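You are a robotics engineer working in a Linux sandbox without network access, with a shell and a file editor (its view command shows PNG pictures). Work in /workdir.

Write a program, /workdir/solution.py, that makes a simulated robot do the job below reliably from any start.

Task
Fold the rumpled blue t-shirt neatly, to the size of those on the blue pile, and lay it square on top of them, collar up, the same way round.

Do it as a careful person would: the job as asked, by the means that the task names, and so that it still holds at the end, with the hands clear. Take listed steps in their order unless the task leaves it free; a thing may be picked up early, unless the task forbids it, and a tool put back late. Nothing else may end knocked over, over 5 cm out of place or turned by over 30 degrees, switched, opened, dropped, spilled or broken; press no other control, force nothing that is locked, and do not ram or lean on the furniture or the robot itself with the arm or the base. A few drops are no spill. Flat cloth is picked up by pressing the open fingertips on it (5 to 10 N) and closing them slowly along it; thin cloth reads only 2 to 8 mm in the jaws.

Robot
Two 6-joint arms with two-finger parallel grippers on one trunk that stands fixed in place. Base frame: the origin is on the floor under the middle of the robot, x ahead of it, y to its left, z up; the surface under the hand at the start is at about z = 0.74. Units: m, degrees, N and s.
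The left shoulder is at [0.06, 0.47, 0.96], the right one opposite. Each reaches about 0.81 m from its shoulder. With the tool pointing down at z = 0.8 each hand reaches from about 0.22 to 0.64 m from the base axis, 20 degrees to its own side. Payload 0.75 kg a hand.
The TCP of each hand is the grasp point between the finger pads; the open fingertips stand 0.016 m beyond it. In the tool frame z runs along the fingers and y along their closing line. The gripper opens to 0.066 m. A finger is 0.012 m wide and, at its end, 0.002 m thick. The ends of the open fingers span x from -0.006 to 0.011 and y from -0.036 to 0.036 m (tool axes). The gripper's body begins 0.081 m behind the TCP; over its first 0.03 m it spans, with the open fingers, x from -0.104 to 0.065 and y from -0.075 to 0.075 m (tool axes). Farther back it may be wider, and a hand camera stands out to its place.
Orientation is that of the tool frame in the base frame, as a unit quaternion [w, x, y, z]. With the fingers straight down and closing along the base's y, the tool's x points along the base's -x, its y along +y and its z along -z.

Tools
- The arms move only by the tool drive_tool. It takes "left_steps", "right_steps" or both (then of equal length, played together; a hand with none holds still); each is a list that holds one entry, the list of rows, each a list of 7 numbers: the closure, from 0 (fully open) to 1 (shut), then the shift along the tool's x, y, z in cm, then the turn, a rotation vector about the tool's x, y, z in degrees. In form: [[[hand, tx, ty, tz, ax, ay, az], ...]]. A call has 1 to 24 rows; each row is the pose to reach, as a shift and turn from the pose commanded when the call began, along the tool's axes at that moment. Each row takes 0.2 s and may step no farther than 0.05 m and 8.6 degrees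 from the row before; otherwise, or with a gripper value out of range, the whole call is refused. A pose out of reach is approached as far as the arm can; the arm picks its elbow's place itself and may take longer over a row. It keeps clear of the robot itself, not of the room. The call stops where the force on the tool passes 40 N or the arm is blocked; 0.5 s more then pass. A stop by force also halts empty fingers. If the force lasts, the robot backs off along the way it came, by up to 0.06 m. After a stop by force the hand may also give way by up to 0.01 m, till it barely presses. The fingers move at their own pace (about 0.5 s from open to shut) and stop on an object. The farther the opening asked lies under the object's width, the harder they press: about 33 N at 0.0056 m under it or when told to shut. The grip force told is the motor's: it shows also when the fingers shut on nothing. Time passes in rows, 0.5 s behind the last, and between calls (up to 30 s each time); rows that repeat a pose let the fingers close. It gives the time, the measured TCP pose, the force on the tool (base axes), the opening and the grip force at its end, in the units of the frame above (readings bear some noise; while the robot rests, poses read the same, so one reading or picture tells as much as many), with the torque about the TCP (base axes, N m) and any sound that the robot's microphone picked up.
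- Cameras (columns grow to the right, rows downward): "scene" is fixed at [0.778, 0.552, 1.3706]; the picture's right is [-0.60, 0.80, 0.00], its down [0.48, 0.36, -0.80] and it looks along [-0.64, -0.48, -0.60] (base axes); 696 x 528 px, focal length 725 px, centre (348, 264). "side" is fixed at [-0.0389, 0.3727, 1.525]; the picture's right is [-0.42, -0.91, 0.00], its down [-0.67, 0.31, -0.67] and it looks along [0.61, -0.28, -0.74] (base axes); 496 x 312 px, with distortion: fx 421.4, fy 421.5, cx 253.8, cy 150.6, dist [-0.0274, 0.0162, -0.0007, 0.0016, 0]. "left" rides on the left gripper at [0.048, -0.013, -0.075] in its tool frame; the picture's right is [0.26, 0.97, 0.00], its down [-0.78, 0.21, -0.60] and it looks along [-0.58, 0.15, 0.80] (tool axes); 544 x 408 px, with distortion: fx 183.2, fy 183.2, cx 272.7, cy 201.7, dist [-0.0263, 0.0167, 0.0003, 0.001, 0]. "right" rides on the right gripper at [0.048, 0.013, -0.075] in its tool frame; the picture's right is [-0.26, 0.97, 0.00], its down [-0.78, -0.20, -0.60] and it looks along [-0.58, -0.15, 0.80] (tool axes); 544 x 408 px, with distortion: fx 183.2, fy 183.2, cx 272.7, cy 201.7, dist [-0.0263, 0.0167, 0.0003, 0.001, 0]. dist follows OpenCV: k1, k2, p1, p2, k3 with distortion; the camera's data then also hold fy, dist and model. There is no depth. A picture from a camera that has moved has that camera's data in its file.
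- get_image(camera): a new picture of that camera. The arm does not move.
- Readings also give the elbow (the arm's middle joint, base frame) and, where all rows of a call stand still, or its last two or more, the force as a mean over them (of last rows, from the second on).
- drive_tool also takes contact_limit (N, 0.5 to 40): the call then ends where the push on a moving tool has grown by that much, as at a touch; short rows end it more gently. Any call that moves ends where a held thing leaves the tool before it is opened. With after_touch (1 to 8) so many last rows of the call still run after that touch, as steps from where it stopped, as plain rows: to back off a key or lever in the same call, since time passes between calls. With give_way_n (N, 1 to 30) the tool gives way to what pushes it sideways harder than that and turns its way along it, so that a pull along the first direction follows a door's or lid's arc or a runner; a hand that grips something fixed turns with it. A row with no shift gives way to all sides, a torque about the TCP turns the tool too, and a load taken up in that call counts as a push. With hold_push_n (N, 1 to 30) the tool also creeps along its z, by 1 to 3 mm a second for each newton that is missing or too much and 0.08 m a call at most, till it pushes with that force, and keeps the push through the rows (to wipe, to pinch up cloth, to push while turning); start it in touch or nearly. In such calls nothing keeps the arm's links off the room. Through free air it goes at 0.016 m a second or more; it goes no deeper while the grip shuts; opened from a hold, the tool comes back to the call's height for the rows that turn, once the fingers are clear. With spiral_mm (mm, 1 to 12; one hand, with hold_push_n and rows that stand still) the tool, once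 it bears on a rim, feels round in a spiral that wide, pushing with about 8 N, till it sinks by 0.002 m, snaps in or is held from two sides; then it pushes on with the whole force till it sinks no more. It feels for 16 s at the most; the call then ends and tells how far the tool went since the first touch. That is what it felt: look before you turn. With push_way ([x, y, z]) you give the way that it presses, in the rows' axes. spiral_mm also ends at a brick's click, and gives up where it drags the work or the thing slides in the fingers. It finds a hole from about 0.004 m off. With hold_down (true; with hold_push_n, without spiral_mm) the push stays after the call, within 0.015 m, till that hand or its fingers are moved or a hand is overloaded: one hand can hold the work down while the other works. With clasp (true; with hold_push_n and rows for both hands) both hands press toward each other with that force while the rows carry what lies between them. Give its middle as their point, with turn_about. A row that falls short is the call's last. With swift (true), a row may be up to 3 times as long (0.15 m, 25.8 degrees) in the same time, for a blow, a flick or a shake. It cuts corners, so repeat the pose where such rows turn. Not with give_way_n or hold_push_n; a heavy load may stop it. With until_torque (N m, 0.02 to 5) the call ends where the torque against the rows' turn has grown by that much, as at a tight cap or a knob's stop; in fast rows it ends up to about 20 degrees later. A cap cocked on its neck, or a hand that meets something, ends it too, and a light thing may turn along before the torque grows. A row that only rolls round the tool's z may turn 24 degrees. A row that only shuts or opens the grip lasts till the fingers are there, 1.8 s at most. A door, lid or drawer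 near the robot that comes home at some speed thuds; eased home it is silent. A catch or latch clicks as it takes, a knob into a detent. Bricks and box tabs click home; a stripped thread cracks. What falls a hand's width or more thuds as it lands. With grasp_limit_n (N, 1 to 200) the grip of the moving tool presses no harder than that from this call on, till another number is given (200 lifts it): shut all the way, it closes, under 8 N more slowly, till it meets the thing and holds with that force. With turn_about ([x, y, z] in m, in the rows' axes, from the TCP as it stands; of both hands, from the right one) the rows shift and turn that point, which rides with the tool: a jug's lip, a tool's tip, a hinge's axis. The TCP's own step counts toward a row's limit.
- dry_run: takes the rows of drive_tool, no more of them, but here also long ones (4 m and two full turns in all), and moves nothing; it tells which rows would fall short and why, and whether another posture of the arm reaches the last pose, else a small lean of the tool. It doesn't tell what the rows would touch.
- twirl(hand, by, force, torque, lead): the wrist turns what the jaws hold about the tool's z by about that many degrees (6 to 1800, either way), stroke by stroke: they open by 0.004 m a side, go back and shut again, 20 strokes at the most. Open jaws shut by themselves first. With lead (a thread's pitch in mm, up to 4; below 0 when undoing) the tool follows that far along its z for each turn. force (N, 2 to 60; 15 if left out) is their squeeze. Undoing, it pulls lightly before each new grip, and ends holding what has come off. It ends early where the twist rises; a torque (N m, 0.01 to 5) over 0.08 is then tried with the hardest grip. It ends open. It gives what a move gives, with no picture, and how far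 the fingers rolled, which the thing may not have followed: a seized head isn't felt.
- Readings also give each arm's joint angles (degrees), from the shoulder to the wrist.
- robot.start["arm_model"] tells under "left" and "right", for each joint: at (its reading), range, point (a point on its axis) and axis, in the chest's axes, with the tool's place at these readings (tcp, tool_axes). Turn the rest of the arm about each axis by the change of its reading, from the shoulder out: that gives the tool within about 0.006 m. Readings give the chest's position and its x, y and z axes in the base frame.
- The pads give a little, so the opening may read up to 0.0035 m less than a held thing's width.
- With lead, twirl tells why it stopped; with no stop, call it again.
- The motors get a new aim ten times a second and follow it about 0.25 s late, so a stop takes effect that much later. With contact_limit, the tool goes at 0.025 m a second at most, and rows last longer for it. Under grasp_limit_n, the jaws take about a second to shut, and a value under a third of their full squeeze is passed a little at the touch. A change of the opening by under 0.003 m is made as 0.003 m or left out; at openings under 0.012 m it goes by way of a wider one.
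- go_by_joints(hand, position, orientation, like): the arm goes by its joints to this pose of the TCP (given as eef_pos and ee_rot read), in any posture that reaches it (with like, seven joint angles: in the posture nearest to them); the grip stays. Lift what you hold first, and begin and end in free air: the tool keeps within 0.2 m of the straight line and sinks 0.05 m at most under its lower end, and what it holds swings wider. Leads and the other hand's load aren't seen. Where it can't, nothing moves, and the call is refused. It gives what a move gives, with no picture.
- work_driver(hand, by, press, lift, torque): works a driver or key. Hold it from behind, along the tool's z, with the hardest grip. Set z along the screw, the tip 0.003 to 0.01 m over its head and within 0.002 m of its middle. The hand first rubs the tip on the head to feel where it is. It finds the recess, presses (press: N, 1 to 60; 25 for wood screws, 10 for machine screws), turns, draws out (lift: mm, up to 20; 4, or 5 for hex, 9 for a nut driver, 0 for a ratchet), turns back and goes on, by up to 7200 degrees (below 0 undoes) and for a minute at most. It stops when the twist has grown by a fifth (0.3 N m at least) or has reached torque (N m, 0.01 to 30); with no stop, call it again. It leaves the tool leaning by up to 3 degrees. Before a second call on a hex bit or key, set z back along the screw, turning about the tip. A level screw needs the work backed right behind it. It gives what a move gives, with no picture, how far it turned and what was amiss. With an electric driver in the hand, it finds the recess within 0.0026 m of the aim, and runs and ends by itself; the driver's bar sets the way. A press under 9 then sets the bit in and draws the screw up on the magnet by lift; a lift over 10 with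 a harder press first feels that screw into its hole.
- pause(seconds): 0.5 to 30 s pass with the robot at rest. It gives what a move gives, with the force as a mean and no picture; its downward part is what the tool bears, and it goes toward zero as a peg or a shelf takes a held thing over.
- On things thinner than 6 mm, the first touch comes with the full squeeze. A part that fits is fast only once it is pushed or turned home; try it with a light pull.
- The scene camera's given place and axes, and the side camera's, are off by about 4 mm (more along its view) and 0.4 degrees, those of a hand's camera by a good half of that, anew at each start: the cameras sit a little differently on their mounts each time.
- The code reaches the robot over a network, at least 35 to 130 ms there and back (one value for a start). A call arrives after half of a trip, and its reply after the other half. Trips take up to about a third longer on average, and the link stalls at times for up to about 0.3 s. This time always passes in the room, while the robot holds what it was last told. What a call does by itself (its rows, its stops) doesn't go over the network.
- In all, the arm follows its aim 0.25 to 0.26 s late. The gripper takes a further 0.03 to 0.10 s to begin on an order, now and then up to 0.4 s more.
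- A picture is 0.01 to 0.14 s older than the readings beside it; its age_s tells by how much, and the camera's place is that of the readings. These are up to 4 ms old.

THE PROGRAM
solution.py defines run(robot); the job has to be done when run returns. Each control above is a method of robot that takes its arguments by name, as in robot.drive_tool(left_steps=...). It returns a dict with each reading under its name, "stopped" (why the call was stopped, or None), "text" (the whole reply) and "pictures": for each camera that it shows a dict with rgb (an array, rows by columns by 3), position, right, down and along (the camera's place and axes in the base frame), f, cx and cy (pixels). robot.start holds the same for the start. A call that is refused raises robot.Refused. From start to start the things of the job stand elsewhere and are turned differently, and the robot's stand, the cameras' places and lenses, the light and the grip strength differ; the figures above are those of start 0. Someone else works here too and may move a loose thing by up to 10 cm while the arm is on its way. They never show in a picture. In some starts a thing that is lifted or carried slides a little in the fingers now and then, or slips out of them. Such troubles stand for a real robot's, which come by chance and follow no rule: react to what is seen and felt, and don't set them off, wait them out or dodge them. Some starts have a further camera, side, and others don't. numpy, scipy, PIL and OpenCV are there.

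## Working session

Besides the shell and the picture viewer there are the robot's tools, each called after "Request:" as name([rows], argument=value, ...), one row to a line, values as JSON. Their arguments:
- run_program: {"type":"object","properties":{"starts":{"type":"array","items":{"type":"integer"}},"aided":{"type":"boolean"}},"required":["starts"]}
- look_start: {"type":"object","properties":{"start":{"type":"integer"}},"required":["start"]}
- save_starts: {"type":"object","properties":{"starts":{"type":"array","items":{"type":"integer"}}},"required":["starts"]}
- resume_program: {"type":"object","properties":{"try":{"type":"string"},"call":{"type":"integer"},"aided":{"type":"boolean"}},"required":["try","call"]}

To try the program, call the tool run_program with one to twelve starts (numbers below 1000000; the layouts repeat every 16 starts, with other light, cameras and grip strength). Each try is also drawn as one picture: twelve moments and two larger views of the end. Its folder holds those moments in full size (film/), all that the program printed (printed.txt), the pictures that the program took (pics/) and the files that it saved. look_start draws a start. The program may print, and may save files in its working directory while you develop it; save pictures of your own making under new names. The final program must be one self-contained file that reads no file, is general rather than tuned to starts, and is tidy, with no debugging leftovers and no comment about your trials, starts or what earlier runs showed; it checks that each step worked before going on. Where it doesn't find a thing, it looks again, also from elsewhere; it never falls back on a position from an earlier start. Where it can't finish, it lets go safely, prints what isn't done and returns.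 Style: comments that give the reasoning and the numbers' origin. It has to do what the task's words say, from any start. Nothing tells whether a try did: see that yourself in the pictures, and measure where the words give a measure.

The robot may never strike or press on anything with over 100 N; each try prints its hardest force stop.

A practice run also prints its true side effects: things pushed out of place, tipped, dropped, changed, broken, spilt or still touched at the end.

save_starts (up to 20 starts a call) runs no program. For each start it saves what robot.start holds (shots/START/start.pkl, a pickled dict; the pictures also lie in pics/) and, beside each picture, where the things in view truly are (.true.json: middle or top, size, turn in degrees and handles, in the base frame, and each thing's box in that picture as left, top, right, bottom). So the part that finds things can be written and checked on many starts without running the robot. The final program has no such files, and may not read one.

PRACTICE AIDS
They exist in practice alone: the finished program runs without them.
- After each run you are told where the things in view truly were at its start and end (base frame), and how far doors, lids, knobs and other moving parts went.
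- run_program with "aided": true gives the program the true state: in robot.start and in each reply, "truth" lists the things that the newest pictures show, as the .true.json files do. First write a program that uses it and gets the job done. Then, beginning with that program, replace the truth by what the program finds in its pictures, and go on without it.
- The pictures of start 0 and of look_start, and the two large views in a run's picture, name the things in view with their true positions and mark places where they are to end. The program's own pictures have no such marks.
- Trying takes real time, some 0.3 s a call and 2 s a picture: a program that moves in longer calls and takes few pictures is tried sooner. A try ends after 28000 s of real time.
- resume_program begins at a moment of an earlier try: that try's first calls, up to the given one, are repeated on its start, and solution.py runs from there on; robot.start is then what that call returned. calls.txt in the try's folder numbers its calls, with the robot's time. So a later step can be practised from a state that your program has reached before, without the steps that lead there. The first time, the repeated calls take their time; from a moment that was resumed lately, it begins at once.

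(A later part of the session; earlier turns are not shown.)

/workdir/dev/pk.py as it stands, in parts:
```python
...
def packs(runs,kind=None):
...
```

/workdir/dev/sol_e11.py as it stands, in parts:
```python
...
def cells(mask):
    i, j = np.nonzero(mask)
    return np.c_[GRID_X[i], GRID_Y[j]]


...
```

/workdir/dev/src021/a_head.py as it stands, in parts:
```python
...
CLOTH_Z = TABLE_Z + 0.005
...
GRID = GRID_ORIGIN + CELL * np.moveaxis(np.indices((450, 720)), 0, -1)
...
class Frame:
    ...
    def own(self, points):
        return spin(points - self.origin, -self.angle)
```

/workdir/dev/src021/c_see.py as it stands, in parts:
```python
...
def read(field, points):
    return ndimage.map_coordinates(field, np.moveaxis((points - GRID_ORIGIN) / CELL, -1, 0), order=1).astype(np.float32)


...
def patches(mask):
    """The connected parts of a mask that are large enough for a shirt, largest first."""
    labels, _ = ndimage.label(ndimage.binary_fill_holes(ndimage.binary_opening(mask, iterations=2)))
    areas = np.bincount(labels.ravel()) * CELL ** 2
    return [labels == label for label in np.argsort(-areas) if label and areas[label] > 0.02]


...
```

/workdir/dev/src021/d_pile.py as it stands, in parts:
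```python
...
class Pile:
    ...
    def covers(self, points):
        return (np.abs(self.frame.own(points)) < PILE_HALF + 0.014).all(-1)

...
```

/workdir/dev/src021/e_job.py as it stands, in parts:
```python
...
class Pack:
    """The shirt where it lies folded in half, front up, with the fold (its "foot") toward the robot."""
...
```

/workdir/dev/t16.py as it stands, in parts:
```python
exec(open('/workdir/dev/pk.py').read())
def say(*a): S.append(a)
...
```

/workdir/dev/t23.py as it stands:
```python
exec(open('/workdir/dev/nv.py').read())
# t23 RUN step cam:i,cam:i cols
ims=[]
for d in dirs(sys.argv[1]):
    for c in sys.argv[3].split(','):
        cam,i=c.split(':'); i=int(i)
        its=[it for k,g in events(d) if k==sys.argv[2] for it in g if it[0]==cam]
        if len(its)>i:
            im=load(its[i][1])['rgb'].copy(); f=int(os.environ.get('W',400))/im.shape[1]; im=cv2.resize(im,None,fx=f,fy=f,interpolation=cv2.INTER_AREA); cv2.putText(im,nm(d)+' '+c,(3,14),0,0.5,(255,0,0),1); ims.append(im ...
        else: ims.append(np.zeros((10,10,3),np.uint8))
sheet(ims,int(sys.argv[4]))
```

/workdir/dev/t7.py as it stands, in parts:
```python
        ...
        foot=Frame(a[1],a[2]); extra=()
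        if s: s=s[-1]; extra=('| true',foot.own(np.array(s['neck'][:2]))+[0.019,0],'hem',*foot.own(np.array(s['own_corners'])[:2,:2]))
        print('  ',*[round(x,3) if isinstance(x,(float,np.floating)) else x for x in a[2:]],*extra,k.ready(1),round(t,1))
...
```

```bash
cd /workdir && python dev/t9.py 021 > /dev/null; cat dev/pk.py; cat > dev/t26.py <<'EOF'
exec(open('/workdir/dev/pk.py').read())
def say(*a): pass
np.set_printoptions(precision=0,suppress=True,linewidth=250,legacy='1.25')
for name,V,e,P,tr in packs(sys.argv[1],'hung'):
    plan=e.plan(V,CLOTH_Z); plan.cloth[P.covers(GRID)]=0; k=Pack(plan,patches(plan.cloth>0)[0])
    H=np.array([k.cells[np.abs(k.cells[:,1]-u)<0.003,0].max(initial=0) for u in (0.2,-0.2)])
    oc=k.frame.own(np.array(tr['own_corners'])[:2,:2]); nk=k.frame.own(np.array(tr['neck'][:2]))
    hs=np.interp(k.shoulder[1],[-0.2,0.2],H[::-1])-k.shoulder[0]
    print(name,'L %.0f mid %.0f ang %.1f skew %.1f'%(1000*k.length,1000*k.middle,k.front.angle-k.frame.angle,np.degrees(k.skew)),'H',1000*H,'hemskew %.1f'%np.degrees((H[0]-H[1])/0.4),'sum %.0f'%(1000*(k.length+H.mean())),'show %.0f line %.0f'%(1000*k.hem_showing,1000*hs),'| true hem',1000*oc.ravel(),'neck',1000*nk,'w %.0f'%(1000*k.width))
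EOF
python dev/t26.py 021
```

```text
exec(open('/workdir/dev/nv.py').read())
np.set_printoptions(precision=3,suppress=True,linewidth=250,legacy='1.25')
def packs(runs,kind=None):
    for r in runs.split(','):
        for name,rows in pickle.load(open('/tmp/packs_%s.pkl'%r,'rb')).items():
            if os.environ.get('S') and name.split(' s')[-1] not in os.environ['S'].split(','): continue
            d='/workdir/runs/'+name.replace(' s','_start'); lg=pickle.load(open(d+'/log.pkl','rb'))
            seen=set()
            for n,nxt,Vs,f,tb,we in rows:
                hung=sum(1 for i,x in enumerate(lg) if x[0]<n and x[1]=='release' and lg[i-1][1]=='hang_by_foot')
                if hung in seen or (kind=='hung' and not hung) or (kind=='first' and hung): continue
                seen.add(hung); V=[]
                for s in Vs:
                    v=View.__new__(View); v.__dict__.update(s); v.rgb=v.rgb.astype(np.float32); v.light=v.light.astype(np.float32); v.blueness=v.blueness.astype(np.float32); V.append(v)
                e=E(); e.table=tb; e.wrist_error=we; P=Pile(None,e); P.frame=Frame(f['origin'],f['angle'])
                tr=[y for x in lg if x[0]<=n+4 and x[2].get('truth') for y in x[2]['truth'] if y['name']=='blue t-shirt']
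                yield name+' h%d'%hung,V,e,P,tr[-1] if tr else None
021 s608 h1 L 332 mid 28 ang 2.5 skew 3.6 H [324. 335.] hemskew -1.5 sum 661 show 29 line 20 | true hem [ 325.  236.  336. -236.] neck [319.  25.] w 477
021 s608 h2 L 321 mid 16 ang 0.0 skew 1.4 H [339. 327.] hemskew 1.7 sum 654 show 36 line 34 | true hem [ 344.  217.  328. -244.] neck [309.  11.] w 467
021 s608 h3 L 319 mid 8 ang 0.0 skew 0.7 H [338. 322.] hemskew 2.2 sum 649 show 39 line 32 | true hem [ 342.  216.  325. -241.] neck [305.   7.] w 468
021 s609 h1 L 345 mid 8 ang 0.5 skew 0.9 H [325. 336.] hemskew -1.7 sum 675 show 16 line 13 | true hem [ 327.  243.  326. -196.] neck [327.  12.] w 492
021 s610 h1 L 346 mid -16 ang -3.5 skew -3.1 H [322. 346.] hemskew -3.5 sum 680 show 30 line 29 | true hem [ 315.  253.  331. -214.] neck [330. -19.] w 485
021 s610 h2 L 333 mid -14 ang -2.5 skew -2.4 H [309. 353.] hemskew -6.4 sum 663 show 45 line 43 | true hem [ 301.  258.  349. -206.] neck [317. -18.] w 494
021 s611 h1 L 341 mid -6 ang -0.5 skew -0.8 H [345. 333.] hemskew 1.7 sum 680 show 33 line 21 | true hem [ 340.  241.  328. -168.] neck [322.   0.] w 487
021 s612 h1 L 346 mid 16 ang 2.0 skew 2.3 H [307. 327.] hemskew -2.7 sum 663 show 0 line -3 | true hem [ 305.  241.  323. -237.] neck [326.  15.] w 494
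021 s612 h2 L 343 mid 10 ang 1.0 skew 1.3 H [312. 313.] hemskew -0.1 sum 655 show 2 line -6 | true hem [ 313.  232.  318. -233.] neck [320.  11.] w 494
021 s612 h3 L 339 mid 6 ang 0.5 skew 0.8 H [319. 321.] hemskew -0.3 sum 659 show 9 line 6 | true hem [ 320.  224.  316. -235.] neck [317.   6.] w 494
021 s613 h1 L 340 mid 20 ang 2.5 skew 2.9 H [333. 327.] hemskew 0.9 sum 670 show 13 line 8 | true hem [ 337.  223.  323. -224.] neck [326.  13.] w 489
021 s614 h1 L 345 mid 8 ang 0.0 skew 0.7 H [327. 333.] hemskew -0.8 sum 675 show 14 line 12 | true hem [ 330.  237.  333. -242.] neck [335.   1.] w 486
021 s615 h1 L 348 mid -11 ang -3.0 skew -2.4 H [319. 333.] hemskew -2.1 sum 674 show 16 line 14 | true hem [ 319.  240.  337. -227.] neck [334. -14.] w 484
021 s617 h1 L 332 mid 24 ang 2.5 skew 3.3 H [339. 322.] hemskew 2.4 sum 663 show 18 line 15 | true hem [ 345.  211.  323. -250.] neck [315.  15.] w 488
021 s617 h2 L 325 mid 8 ang 0.0 skew 0.7 H [347. 321.] hemskew 3.8 sum 659 show 32 line 27 | true hem [ 352.  203.  315. -250.] neck [308.   2.] w 472
021 s621 h1 L 355 mid -0 ang 0.5 skew 0.2 H [321. 325.] hemskew -0.6 sum 678 show -1 line -6 | true hem [ 320.  227.  302. -219.] neck [335. -10.] w 488
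021 s621 h2 L 337 mid 2 ang -1.0 skew -0.3 H [320. 310.] hemskew 1.4 sum 652 show 5 line 2 | true hem [ 322.  213.  292. -209.] neck [319.  -8.] w 487
021 s622 h1 L 346 mid -12 ang -3.0 skew -2.5 H [326. 348.] hemskew -3.2 sum 683 show 30 line 29 | true hem [ 325.  246.  349. -217.] neck [332. -15.] w 487
```

```bash
cd /workdir && S=609,610,613,617,622 W=380 python dev/t23.py 021 lay_on_pile left:0,left:1,left:2,left:3 4
```

```text
(no output)
```

View /workdir/dev/v.png

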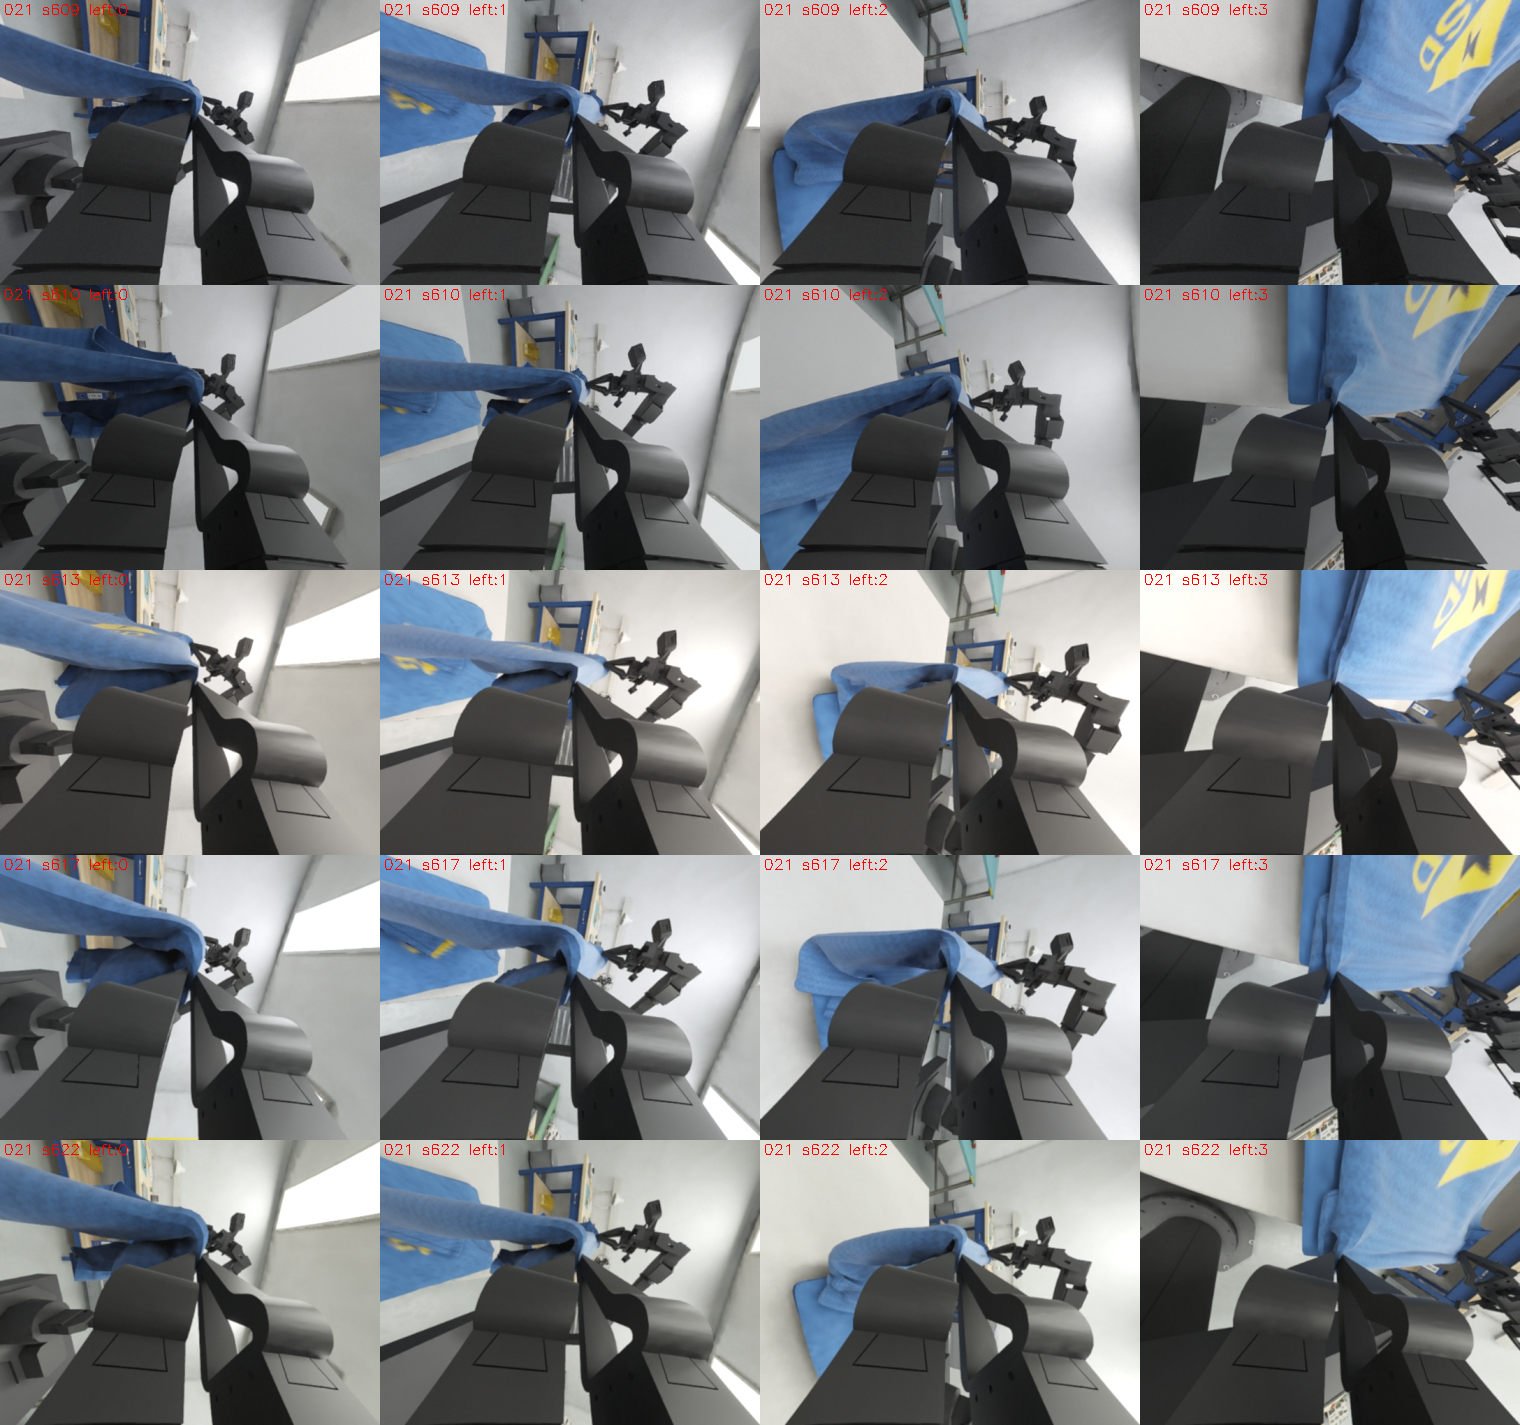

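```bash
cd /workdir && wc -l src/* && cat src/a_head.py src/b_arms.py
```

```text
  102 src/a_head.py
  203 src/b_arms.py
    3 src/build.sh
  287 src/c_see.py
  128 src/d_pile.py
  332 src/e_job.py
   59 src/z_debug.py
 1114 total
"""Folds the rumpled blue t-shirt and lays it on the blue pile.

Cloth is shaped here by hanging it from two grips and laying it down, as its own weight smooths it:

1. Lifted by a hem corner and a sleeve, the shirt is drawn out flat, which lays the other shoulder open.
2. Hung by both shoulders, it is laid down hem first and doubled back: it is folded in half, front up.
3. The pile is pushed round, since the left hand does not reach it where it stands.
4. Hung by the fold (its "foot"), the shirt drops its collar open and gets the pile's length.
5. Hung by the line of its right-hand fold, it is laid on the pile with both sides doubled under.
6. The pile is pushed back to its place.

Before each step the hand cameras look at the table, and what they show decides which step is due.
Units are metres and degrees. "Tip" is the point between the fingertips.
"""
from collections import namedtuple
from contextlib import suppress
from itertools import product

import cv2
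import numpy as np
from scipy import ndimage
from scipy.optimize import least_squares
from scipy.spatial.transform import Rotation
from scipy.stats import theilslopes

# The robot and the table, from the task's figures.
TABLE_Z = 0.74
SIDE = {'left': 1, 'right': -1}
SHOULDER = {hand: np.array([0.06, 0.47 * side, 0.96]) for hand, side in SIDE.items()}
TIP = 0.016                 # from the TCP to the fingertips
FULL_GAP = 0.066
UPPER_ARM, FOREARM, HAND = 0.306, 0.300, 0.216      # from the arm model; HAND ends at the tips
STRETCH = 0.80              # the three in line, less what keeps the elbow off its stop
ELBOW, STRAIGHT = 3, 13     # the elbow's place among the joints, and its reading when about straight
NEAREST_X = 0.275           # nearer than this, a hand on the table meets the robot's platform

# The flat shirt as measured from above: (up, left) from the middle between the two tips of its collar.
SHIRT_LENGTH, SHIRT_WIDTH = 0.672, 0.494
NECKLINE = np.array([(-0.023, 0.0), (-0.019, 0.04), (0.0, 0.07), (-0.019, 0.10), (-0.054, 0.20), (-0.125, 0.38)])
SEAMS = [np.array(line) * [1, side] for side in (1, -1) for line in (
    [(-0.104, 0.0), (-0.10, 0.022), (-0.088, 0.045), (-0.068, 0.065), (-0.045, 0.079), (-0.024, 0.086)],    # round the collar
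    [(-0.034, 0.0), (-0.031, 0.05), (-0.008, 0.066)],                                                       # its back
    [(-0.012, 0.09), (-0.053, 0.2)],                                                                        # the shoulder
    [(-0.068, 0.2), (-0.11, 0.195), (-0.16, 0.197), (-0.21, 0.21)])]                                        # the armhole
PRINT = np.array([(-0.141, 0.0), (-0.23, 0.0565), (-0.23, -0.0565), (-0.141, 0.0)])    # the yellow triangle
PACK_LENGTH = 0.341         # 0.013 m under the pile's, so that the hem just shows beyond the shoulders
SHOULDER_GRIP = -0.118      # the pinch gathers cloth from farther out, so the fold comes to lie at the pile's half width
FOOT_GRIP = 0.21            # the fold is held so far to each side, 0.037 m inside the shirt's edges
CLOTH_Z = TABLE_Z + 0.005
PILE_HALF, PILE_TOP = np.array([0.177, 0.137]), 0.78      # half the pile's length and width

# The grid of all views from above; it covers the table with a margin.
CELL = 0.002
GRID_ORIGIN = np.array([0.10, -0.64])
GRID = GRID_ORIGIN + CELL * np.moveaxis(np.indices((450, 720)), 0, -1)


class Setback(Exception):
    """A step has not worked; a fresh look may show how to go on."""


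# ---------------------------------------------------------------------------------------------- geometry

def unit(angle):
    return np.stack([np.cos(np.radians(angle)), np.sin(np.radians(angle))], -1)


def heading(vector):
    return float(np.degrees(np.arctan2(vector[1], vector[0])))


def spin(vectors, angle):
    vectors, (cos, sin) = np.asarray(vectors, float), np.moveaxis(unit(angle), -1, 0)
    return np.stack([cos * vectors[..., 0] - sin * vectors[..., 1], sin * vectors[..., 0] + cos * vectors[..., 1]], -1)


def turn(rotation_vector):
    return Rotation.from_rotvec(np.radians(rotation_vector)).as_matrix()


def rotation_vector(matrix):
    return np.degrees(Rotation.from_matrix(matrix).as_rotvec())


def raised(points, z):
    points = np.asarray(points, float)
    return np.concatenate([points, np.full(points.shape[:-1] + (1,), z)], -1)


class Frame:
    """A place and a heading on the table. For a shirt, `up` points to the collar and `left` to the left of that."""

    def __init__(self, origin, angle):
        self.origin, self.angle = np.array(origin, float), float(angle)

    def at(self, up, left):
        return self.origin + spin(np.stack(np.broadcast_arrays(up, left), -1), self.angle)

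    def own(self, points):
        return spin(points - self.origin, -self.angle)


# -------------------------------------------------------------------------------------------------- arms

# A waypoint; a part left out stays as it is. `rows` is the least number of 0.2 s rows taken to get there.
Way = namedtuple('Way', 'tip axes gap rows', defaults=(None, None, None, 1))


def both(stages):
    """Each hand's waypoints, from stages that hold one for each hand."""
    stages = list(stages)
    return {hand: [stage[hand] for stage in stages] for hand in SIDE}


def tool(yaw, lean=0, toward=None):
    """Tool axes: fingers down and closing across `yaw`, then leaned to point `toward` a heading."""
    x, y = unit(yaw if toward is None else toward)
    return turn([lean * y, -lean * x, 0]) @ turn([0, 0, yaw]) @ np.diag([-1.0, 1.0, -1.0])


def bearing(hand, point):
    return heading(np.asarray(point)[:2] - SHOULDER[hand][:2])


def wrist_axes(hand, tip, axes):
    """The tool's axes without its roll."""
    forward = np.cross([*unit(bearing(hand, tip - HAND * axes[:, 2]) + 90), 0], axes[:, 2])
    forward /= np.linalg.norm(forward)
    return np.array([forward, np.cross(axes[:, 2], forward), axes[:, 2]]).T


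def slack(hand, tip, pointing):
    """The room left to the arm's limits for each way of pointing: degrees of a joint, or 2 mm steps of stretch."""
    wrist = tip - HAND * pointing - SHOULDER[hand]
    out, far = np.linalg.norm(wrist[:, :2], axis=1), np.linalg.norm(wrist, axis=1)
    bend = np.arccos(np.clip((UPPER_ARM ** 2 + far ** 2 - FOREARM ** 2) / (2 * UPPER_ARM * far), -1, 1))
    upper = np.arctan2(out, wrist[:, 2]) - bend
    elbow = UPPER_ARM * np.c_[wrist[:, :2] * (np.sin(upper) / out)[:, None], np.cos(upper)]
    pitch = np.arccos(np.clip(np.sum((wrist - elbow) * pointing, 1) / FOREARM, -1, 1))
    # The upper arm stops 81 degrees from the vertical, the wrist 126 degrees from the forearm's line.
    return np.minimum.reduce([(0.6 - far) * 500, 81.3 - np.degrees(upper), 126 - np.degrees(pitch)])


def reaching(hand, tip, axes, toward=None, room=5):
    """The axes leaned outward (or `toward` a heading) no more than the arm needs to get there."""
    x, y = unit(bearing(hand, tip) if toward is None else toward)
    leaned = turn(np.arange(110)[:, None] * [y, -x, 0]) @ axes
    return leaned[np.argmax(np.minimum(slack(hand, np.asarray(tip), leaned[:, :, 2]), room))]


def pinching(hand, spot, yaw, lean):
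    """Tool axes for a pinch, leaned only about the closing line, so that both fingertips meet the table.

    Where that lean does not reach the spot, the hand is first turned toward the arm's own line.
    """
    tip, aside = raised(spot, TABLE_Z - 0.015), (bearing(hand, spot) - yaw + 90) % 180 - 90
    for turned in yaw + aside * np.linspace(0, 1, 16):
        toward = turned if unit(bearing(hand, spot) - turned)[0] > 0 else turned + 180
        axes = reaching(hand, tip, tool(turned, lean, toward), toward, room=3)
        if slack(hand, tip, axes[None, :, 2])[0] >= (3 if axes[2, 2] < -0.85 else np.inf):
            break
    return axes


class Arms:
    """Drives the hands by tip poses in the base frame and watches that they keep what they hold."""

    def __init__(self, robot):
        self.robot, self.reading = robot, robot.start
        self.aim = {hand: self.pose(hand) for hand in SIDE}
        self.gap = {hand: min(self.width(hand), FULL_GAP) for hand in SIDE}
        self.holding = set()
        self.adrift = set()     # hands whose commanded pose is known only roughly, after a stop or a press

    def pose(self, hand):
        axes = Rotation.from_quat(np.roll(self.reading[hand + '_ee_rot'], -1)).as_matrix()
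        return np.array(self.reading[hand + '_eef_pos']) + TIP * axes[:, 2], axes

    def tip(self, hand):
        return self.pose(hand)[0]

    def width(self, hand):
        return self.reading[hand + '_gripper_width']

    def joints(self, hand):
        return list(self.reading[hand + '_joint angles'])

    def lag(self, hand):
        """How far the soft joints have left the tip from its aim."""
        return np.clip(self.tip(hand) - self.aim[hand][0], -0.04, 0.04)

    def empty(self, hand):
        return self.width(hand) < 0.0003    # even a single squeezed layer of cloth reads more

    def clear(self, hand):
        """A waypoint that takes the hand up, clear of what lies on the table."""
        return Way(np.maximum(self.aim[hand][0], [-1, -1, TABLE_Z + 0.14]))

    def drive(self, paths, **options):
        """One call with rows of (tip, axes, gap) for each hand. Tells whether all rows were run."""
        steps = {}
        for hand, path in paths.items():
            start, start_axes = self.aim[hand]
            steps[hand + '_steps'] = [[
                np.r_[np.clip(1 - gap / FULL_GAP, 0, 1),
                      100 * start_axes.T @ (tip - start - TIP * (axes - start_axes)[:, 2]),
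                      rotation_vector(start_axes.T @ axes)].tolist() for tip, axes, gap in path]]
        try:
            self.reading = self.robot.drive_tool(**steps, **options)
        except self.robot.Refused as refusal:
            raise Setback(str(refusal)) from None
        stopped = self.reading['stopped'] or ''
        whole = not stopped and 'out of reach' not in self.reading['text']
        for hand, path in paths.items():
            self.aim[hand] = path[-1][:2] if whole else self.pose(hand)
            self.gap[hand] = path[-1][2]
            if options or not whole or self.joints(hand)[ELBOW] < STRAIGHT:
                self.adrift.add(hand)
        lost = {hand for hand in self.holding if self.empty(hand)}
        if lost:
            self.holding -= lost
            raise Setback('the shirt has left the %s hand' % ' and the '.join(sorted(lost)))
        if stopped and not options and 'left the tool' not in stopped:     # that is also told of cloth shifting in the jaws
            raise Setback(stopped)
        return whole

    def rows(self, ways, step, offset, lean):
        """Straight rows through the waypoints, within the limits of 0.05 m and 8.6 degrees a row."""
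        paths = {hand: [(*self.aim[hand], self.gap[hand])] for hand in ways}
        for stage in zip(*ways.values()):
            ends, count = {}, 1
            for hand, way in zip(ways, stage):
                tip, axes, gap = paths[hand][-1]
                goal = tip if way.tip is None else np.array(way.tip) - offset * self.lag(hand)
                arm = goal - SHOULDER[hand]
                goal = SHOULDER[hand] + arm * min(1, STRETCH / np.linalg.norm(arm))
                goal_axes = axes if way.axes is None else way.axes
                if lean and way.tip is not None:
                    goal_axes = reaching(hand, goal, goal_axes)
                swing = rotation_vector(axes.T @ goal_axes)
                ends[hand] = goal - tip, swing, 0 if way.gap is None else way.gap - gap
                count = max(count, way.rows, np.linalg.norm(goal - tip) / step, np.linalg.norm(swing) / 8)
            for hand, (shift, swing, opening) in ends.items():
                tip, axes, gap = paths[hand][-1]
                paths[hand] += [(tip + share * shift, axes @ turn(share * swing), gap + share * opening)
                                for share in np.linspace(0, 1, int(np.ceil(count)) + 1)[1:]]
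        return {hand: path[1:] for hand, path in paths.items()}

    def move(self, ways, step=0.045, offset=False, lean=True):
        """Runs the hands together through their waypoints; with `offset` they aim off by their present lag."""
        for hand in self.adrift & set(ways):
            if self.tip(hand)[2] > TABLE_Z + 0.02:
                self.anchor(hand)
        paths = self.rows(ways, step, offset, lean)
        for first in range(0, max(map(len, paths.values()), default=0), 24):
            part = {hand: path[first:first + 24] for hand, path in paths.items()}
            if self.drive(part):
                continue
            rest = self.rows({hand: [Way(*path[-1])] for hand, path in part.items()}, step, False, False)
            self.drive({hand: path[:24] for hand, path in rest.items()})
            for hand, path in part.items():
                if np.linalg.norm(self.aim[hand][0] - path[-1][0]) > 0.03:
                    raise Setback('the %s hand does not reach its place' % hand)
                if first + 24 < len(paths[hand]):
                    self.aim[hand] = path[-1][:2]

    def follow(self, ways, step=0.025):
        """Like move, but truer: joint friction keeps its sign along a path, so each leg makes up for the last one's lag."""
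        for stage in zip(*ways.values()):
            self.move({hand: [way] for hand, way in zip(ways, stage)}, step, offset=True)

    def anchor(self, hand):
        """Makes the commanded pose known again: rows are relative to it, while this call is absolute.

        It also bends an elbow back that has passed through straight, from where rows would not get on.
        """
        (tip, axes), like = self.aim[hand], self.joints(hand)
        if like[ELBOW] < STRAIGHT:
            like[ELBOW], tip = 45, tip + 0.02 * (SHOULDER[hand] - tip)
        with suppress(self.robot.Refused):
            self.reading = self.robot.go_by_joints(hand=hand, position=(tip - TIP * axes[:, 2]).tolist(), like=like,
                                                   orientation=np.roll(Rotation.from_matrix(axes).as_quat(), 1).tolist())
            self.aim[hand] = tip, axes
            self.adrift.discard(hand)

    def close_on_table(self, hands, rows):
        """Presses the open fingertips down with 6 N (the task advises 5 to 10) and shuts them over so many rows."""
        down = np.mean([-self.aim[hand][1][2] for hand in hands], 0)
        paths = self.rows({hand: [Way(rows=5), Way(gap=0, rows=rows)] for hand in hands}, 1, False, False)
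        if self.drive(paths, hold_push_n=6, push_way=(down / np.linalg.norm(down)).tolist()):
            for hand in hands:      # the press has taken the aim some 14 mm under the table
                tip, axes = self.aim[hand]
                self.aim[hand] = np.r_[tip[:2], self.tip(hand)[2] - 0.014], axes
        else:                       # the call was stopped midway: an aim under the table keeps up the press
            self.gap.update({hand: max(self.width(hand) - 0.01, 0) for hand in hands})
            self.move({hand: [Way(np.r_[self.aim[hand][0][:2], min(self.tip(hand)[2], CLOTH_Z) - 0.006], gap=0, rows=3)]
                       for hand in hands}, lean=False)

    def release(self, away):
        """Opens the hands just enough to free the cloth, then takes each up and by its (x, y) away."""
        self.holding -= set(away)
        self.move({hand: [Way(gap=0.03), Way(self.aim[hand][0] + [*shift, 0.025], rows=2),
                          Way(self.aim[hand][0] + [*shift, 0.115])] for hand, shift in away.items()})
```

```bash
cd /workdir && cat src/c_see.py
```

```text
# ------------------------------------------------------------------------------------------------ seeing

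class View:
    """A hand camera's picture, sorted into cloth, print and what the fingers hide.

    The hand truly points some degrees from where it is read. `error` is that turn about the TCP; it stays
    nearly the same in the axes of the wrist, so one look helps the next.
    """

    def __init__(self, picture, hand, tip, axes, wrist_error, white=None):
        self.hand = hand
        self.place = np.array(picture['position'], float)
        self.axes = np.array([picture['right'], picture['down'], picture['along']], float).T
        self.lens = np.array([[picture['f'], 0, picture['cx']],
                              [0, picture.get('fy', picture['f']), picture['cy']], [0, 0, 1]], float)
        self.dist = np.array(picture.get('dist', [0] * 5), float)
        self.pivot = tip - TIP * axes[:, 2]
        self.wrist = wrist_axes(hand, tip, axes)
        self.error = self.wrist @ wrist_error
        self.rgb = cv2.GaussianBlur(picture['rgb'].astype(np.float32), (0, 0), 0.8) + 1
        self.white = self.table_colour() if white is None else white
        self.sort_pixels()

    def pose(self, error=None):
        fix = turn(self.error if error is None else error)
        return self.pivot + fix @ (self.place - self.pivot), fix @ self.axes

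    def rays(self, pixels):
        flat = cv2.undistortPoints(np.array(pixels, np.float64).reshape(-1, 1, 2), self.lens, self.dist)[:, 0]
        return raised(flat, 1.0)

    def on_table(self, rays):
        place, axes = self.pose()
        way = rays @ axes.T
        return place[:2] + way[:, :2] * ((TABLE_Z - place[2]) / np.minimum(way[:, 2], -1e-3))[:, None]

    def project(self, points):
        """Pixels by OpenCV's lens model; points far outside the field of view land off the picture."""
        place, axes = self.pose()
        local = (points - place) @ axes
        x, y = (local[..., i] / np.maximum(local[..., 2], 1e-6) for i in (0, 1))
        r2 = np.minimum(x * x + y * y, 5)
        k1, k2, p1, p2, k3 = self.dist
        k = 1 + r2 * (k1 + r2 * (k2 + r2 * k3))
        u = (x * k + 2 * p1 * x * y + p2 * (r2 + 2 * x * x)) * self.lens[0, 0] + self.lens[0, 2]
        v = (y * k + p1 * (r2 + 2 * y * y) + 2 * p2 * x * y) * self.lens[1, 1] + self.lens[1, 2]
        return np.where((r2 < 5)[..., None], np.stack([u, v], -1), -99).astype(np.float32)

    def sample(self, image, points):
        return cv2.remap(image.astype(np.float32), self.project(points), None, cv2.INTER_LINEAR)

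    def table_colour(self):
        """The white table gives the camera's brightness and colour cast."""
        seen = self.sample(self.rgb, raised(GRID[100:375:5, 95:595:5], TABLE_Z)).reshape(-1, 3)
        seen = seen[seen.min(1) > 0.5]
        level = seen.min(1)
        return np.median(seen[level >= 0.85 * np.percentile(level, 95)], 0)

    def sort_pixels(self):
        red, green, blue = np.moveaxis(self.rgb / self.white, -1, 0)
        self.light = (red + green + blue) / 3
        self.blueness = (blue - red) / (blue + red)     # 0 on the table, about 0.3 on the shirts
        self.print = (self.blueness < -0.15) & (green > 0.6)
        # The black fingers rise from the picture's lower edge to a wedge about its middle.
        dark = ndimage.binary_opening((blue < 0.42) & ((self.blueness < 0.22) | (blue < 0.2)), np.ones((5, 5)))
        v, u = np.indices(red.shape)
        side, down = np.abs(u - self.lens[0, 2]) / self.lens[0, 0], (v - self.lens[1, 2]) / self.lens[1, 1]
        dark &= down > np.maximum(-0.32 + 0.2 * side, 2.0 * (side - 0.95))
        self.hidden = ndimage.binary_dilation(np.maximum.accumulate(dark, 0), iterations=4)
        self.cloth = ((self.blueness > 0.15) | self.print) & ~self.hidden

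    def rim_pixels(self):
        """Sub-pixel points where the plain table top ends, and the directions in which it gets brighter."""
        level = np.log(cv2.GaussianBlur(self.light, (0, 0), 1.0))
        du, dv = (cv2.Sobel(level, cv2.CV_32F, *order) / 8 for order in ((1, 0), (0, 1)))
        slope = np.hypot(du, dv)
        taken = ndimage.binary_dilation(self.cloth, iterations=4) | self.hidden
        plain = (np.abs(self.blueness) < 0.08) & (self.light > 0.6) & ~taken
        bright = slope[plain & (self.light > 0.85)]
        grain = max(0.008, 3.5 * np.median(bright)) if len(bright) else 0.008
        labels, _ = ndimage.label(ndimage.binary_opening(plain & (slope < grain), np.ones((3, 3))))
        u, v = self.project(raised(GRID[140:350:5, 120:570:5], TABLE_Z)).reshape(-1, 2).astype(int).T
        inside = (u >= 0) & (v >= 0) & (u < level.shape[1]) & (v < level.shape[0])
        votes = np.bincount(labels[v[inside], u[inside]], minlength=1)
        top = np.isin(labels, [label for label in np.nonzero(votes >= 8)[0] if label])
        v, u = np.nonzero((slope > grain) & ~taken & ndimage.binary_dilation(top, iterations=7))
        pixels, here = np.c_[u, v].astype(float), slope[v, u]
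        inward = np.c_[du[v, u], dv[v, u]] / here[:, None]

        def at(image, steps):
            return ndimage.map_coordinates(image, (pixels + steps * inward)[:, ::-1].T, order=1)
        ahead, behind = at(slope, 1), at(slope, -1)
        keep = (here > ahead) & (here >= behind) & (np.maximum(at(top * 1.0, 5), at(top * 1.0, 8)) > 0.5)
        peak = 0.5 * (ahead - behind) / np.maximum(2 * here - ahead - behind, 1e-9)
        return (pixels + inward * peak[:, None])[keep], inward[keep]

    def table_edges(self):
        """Rays to each straight edge of the table that shows: {(base axis, outward sign): rays}."""
        pixels, inward = self.rim_pixels()
        if len(pixels) < 30:
            return {}
        rays = self.rays(pixels)
        spots = self.on_table(rays)
        normals = spin(self.on_table(self.rays(pixels + spin(inward, 90))) - spots, 90)
        normals *= (np.sign(np.sum(normals * (spots - self.on_table(self.rays(pixels + inward))), 1))
                    / (np.linalg.norm(normals, axis=1) + 1e-9))[:, None]
        edges, chance = {}, np.random.default_rng(0)
        for axis, sign, low, high in ((0, -1, 0.1, 0.42), (0, 1, 0.72, 1.3), (1, -1, -0.95, -0.35), (1, 1, 0.45, 1.0)):
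            chosen = rays[(sign * normals[:, axis] > 0.9) & (spots[:, axis] > low) & (spots[:, axis] < high)]
            if len(chosen) >= 30:       # the line through two of them that most others lie on
                lines = np.cross(*chosen[chance.integers(len(chosen), size=(2, 300))])
                lines /= np.linalg.norm(lines[:, :2], axis=1)[:, None] + 1e-12
                near = (np.abs(lines @ chosen.T) * self.lens[0, 0] < 0.8) & (np.abs(lines).sum(1) > 0.5)[:, None]
                best = near[np.argmax(near.sum(1))]
                if best.sum() >= 30:
                    edges[axis, sign] = chosen[best]
        return edges


def calibrate(views, table, doubt):
    """Turns the views, by about `doubt` degrees, so that the table's edges come out square and in one place.

    `table` holds the edges' coordinates; those that it lacks are found along the way.
    """
    edges = [view.table_edges() for view in views]
    pairs = [(index, side) for index, found in enumerate(edges) for side in found]
    new = sorted({side for _, side in pairs} - set(table))
    prior = np.concatenate([view.error for view in views])

    def misfit(values, index, side):
        """Pixels between the edge as seen and as it should show."""
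        where = table[side] if side in table else values[len(prior) + new.index(side)]
        place, axes = views[index].pose(values[3 * index:3 * index + 3])
        line = np.cross([where, where, TABLE_Z] - place, np.eye(3)[1 - side[0]]) @ axes
        return edges[index][side][::3] @ line / np.linalg.norm(line[:2]) * views[index].lens[0, 0]

    def misfits(values):
        return np.concatenate([(values[:len(prior)] - prior) / doubt] + [misfit(values, *pair) for pair in pairs])

    first = np.r_[prior, [np.median(np.concatenate([view.on_table(found[side])[:, side[0]]
                                                    for view, found in zip(views, edges) if side in found]))
                          for side in new]]
    while True:
        values = least_squares(misfits, first, loss='soft_l1').x
        spread = [np.sqrt(np.mean(misfit(values, *pair) ** 2)) for pair in pairs]
        if max(spread, default=0) < 3:
            break
        pairs.pop(int(np.argmax(spread)))       # that line was something else in the room
    for index, view in enumerate(views):
        view.error = values[3 * index:3 * index + 3]
    table.update(zip(new, values[len(prior):]))


class Plan:
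    """The table from above, true for things at height z.

    `cloth` and `print` are +1 on these, -1 beside them and 0 where no view shows the table.
    `seams` is +1 on dark lines in the cloth and about 0 where it is plain.
    """

    def __init__(self, views, z, table):
        points, total, weight = raised(GRID, z), 0, 1e-9
        for view in views:
            cloth, printed, shown, level = np.moveaxis(
                view.sample(np.dstack([view.cloth, view.print, ~view.hidden, np.log(view.light)]), points), -1, 0)
            # A seam is some 2.5 % darker than the blue within 0.01 m of it.
            blue = ndimage.binary_erosion(cloth - printed > 0.99, iterations=2).astype(np.float32)
            around = cv2.GaussianBlur(level * blue, (0, 0), 5) / (cv2.GaussianBlur(blue, (0, 0), 5) + 1e-6)
            dark = blue * np.clip((around - cv2.GaussianBlur(level, (0, 0), 0.8)) / 0.025, -1, 1)
            way = points - view.pose()[0]
            # Steep views count most, as a wrong height or tilt shifts them least.
            share = (way[..., 2] ** 2 / np.sum(way ** 2, -1)) ** 3
            share *= np.minimum(ndimage.distance_transform_edt(shown > 0.99) / 10, 1)
            total, weight = total + share * np.array([2 * cloth - 1, 2 * printed - 1, dark]), weight + share
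        # Blue things beyond the table are none of the job; cloth may hang a little over the near edges.
        inside = ((GRID > [table[0, -1] - 0.02, table[1, -1] - 0.03]) & (GRID < [table[0, 1] - 0.03, table[1, 1]])).all(-1)
        self.cloth, self.print, self.seams = np.where(inside, total / weight, np.reshape([-1, -1, 0], (3, 1, 1)))


def read(field, points):
    return ndimage.map_coordinates(field, np.moveaxis((points - GRID_ORIGIN) / CELL, -1, 0), order=1).astype(np.float32)


def window(field, frame, low, high):
    """The field in a frame's own axes, between two corners given in cells."""
    return read(field, frame.at(*CELL * np.mgrid[low[0]:high[0] + 1, low[1]:high[1] + 1]))


def locate(field, lines, guess, reach, swing, depth=0.016, ridge=False):
    """Fits lines to a field, within `reach` and `swing` of a guess. Gives their frame and a score.

    The score is 1 if the field is +1 for `depth` to their left and -1 as far to their right, or with `ridge`, +1 about them.
    """
    corners = np.concatenate(lines)
    low, high = np.floor((corners.min(0) - depth) / CELL).astype(int), np.ceil((corners.max(0) + depth) / CELL).astype(int)
    cells = CELL * np.moveaxis(np.mgrid[low[0]:high[0] + 1, low[1]:high[1] + 1], 0, -1)
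    pattern, nearest = np.zeros(cells.shape[:2], np.float32), np.full(cells.shape[:2], depth)
    for start, end in (piece for line in lines for piece in zip(line, line[1:])):
        along, across = np.moveaxis(Frame(start, heading(end - start)).own(cells), -1, 0)
        beside = (along >= 0) & (along <= np.linalg.norm(end - start)) & (np.abs(across) < nearest)
        profile = 1 - np.abs(across) / depth if ridge else np.clip(across / CELL, -1, 1)
        pattern[beside], nearest[beside] = profile[beside], np.abs(across[beside])

    def best(frame, margin):
        scores = cv2.matchTemplate(window(field, frame, low - margin, high + margin), pattern, cv2.TM_CCORR)
        cell = np.unravel_index(np.argmax(scores), scores.shape)
        return Frame(frame.at(*CELL * (np.array(cell) - margin)), frame.angle), scores.max() / np.abs(pattern).sum()

    frame, _ = max((best(Frame(guess.origin, guess.angle + angle), round(reach / CELL))
                    for angle in np.linspace(-swing, swing, swing + 1)), key=lambda found: found[1])
    return max((best(Frame(frame.origin, frame.angle + angle), 5) for angle in np.linspace(-2, 2, 9)),
               key=lambda found: found[1])


def drift(plan, close, spot):
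    """The shift that takes the plan round a spot to where a close view shows it, and how well they then agree."""
    radius, margin = np.array([45, 45]), 15     # cells: 9 cm are compared, at shifts of up to 3 cm
    near = np.exp(-np.sum((CELL * np.mgrid[-45:46, -45:46]) ** 2, 0) / (2 * 0.035 ** 2))
    seen = window(close.cloth, Frame(spot, 0), -radius, radius) * near.astype(np.float32)
    expected = window(plan.cloth, Frame(spot, 0), -radius - margin, radius + margin)
    agreement = 1 + (cv2.matchTemplate(expected, seen, cv2.TM_CCORR)
                     - cv2.matchTemplate(np.abs(expected), np.abs(seen), cv2.TM_CCORR)) / (np.abs(seen).sum() + 1e-9)
    shifts = -CELL * np.moveaxis(np.mgrid[-margin:margin + 1, -margin:margin + 1], 0, -1)
    # Along a straight edge all shifts agree alike; a small toll on their length picks the shortest.
    cell = np.unravel_index(np.argmax(agreement - 40 * np.sum(shifts ** 2, -1)), agreement.shape)
    return shifts[cell], agreement[cell]


def patches(mask):
    """The connected parts of a mask that are large enough for a shirt, largest first."""
    labels, _ = ndimage.label(ndimage.binary_fill_holes(ndimage.binary_opening(mask, iterations=2)))
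    areas = np.bincount(labels.ravel()) * CELL ** 2
    return [labels == label for label in np.argsort(-areas) if label and areas[label] > 0.02]


def extreme(points, angle):
    reach = points @ unit(angle)
    return points[reach > reach.max() - 0.002].mean(0)


class Eyes:
    """Takes the hand cameras round the table."""

    # Two places for each hand (tip, axes) whose views together hold the whole table and its four edges.
    POSTS = {'left': [([0.36, 0.33, 1.13], tool(-15)), ([0.45, 0.30, 1.20], tool(-15, 20, 0))],
             'right': [([0.36, -0.14, 1.10], tool(15, 5, 50)), ([0.45, -0.14, 1.18], tool(15, 24, 25))]}

    def __init__(self, arms):
        self.arms = arms
        self.table = {}
        self.wrist_error = {hand: np.zeros(3) for hand in SIDE}
        self.white = {}

    def view(self, hand, white=None):
        picture = self.arms.robot.get_image(camera=hand)['pictures'][hand]
        view = View(picture, hand, *self.arms.pose(hand), self.wrist_error[hand], white)
        self.white[hand] = view.white
        return view

    def close_up(self, hand):
        """A plan from low over the cloth, where too little of the table may show to give its colour."""
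        return self.plan([self.view(hand, self.white[hand])], CLOTH_Z)

    def survey(self, posts=None):
        """Views from each post in turn. The fingers are shut, as they then hide least."""
        posts, arms, views = posts or self.POSTS, self.arms, []
        for stage in zip(*posts.values()):
            arms.move({hand: [arms.clear(hand), Way(tip, axes, 0)] for hand, (tip, axes) in zip(posts, stage)})
            views += [self.view(hand) for hand in posts]
        known = len(self.table) == 4
        calibrate(views, self.table, 0.7 if known else 3.0)
        if len(self.table) < 4:
            raise Setback("the table's edges were not all seen")
        if not known:
            self.wrist_error = {hand: np.mean([view.wrist.T @ view.error for view in views if view.hand == hand], 0)
                                for hand in SIDE}
        return views

    def plan(self, views, z):
        return Plan(views, z, self.table)

    def levelled(self, hand, tip, axes, dip):
        """The axes to ask for so that, in truth, the closing line is level or dips by so much along the tool's y."""
        closing = turn(wrist_axes(hand, tip, axes) @ self.wrist_error[hand]) @ axes[:, 1]
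        return axes @ turn([(np.degrees(np.arcsin(closing[2])) + dip) / max(-axes[2, 2], 0.7), 0, 0])
```

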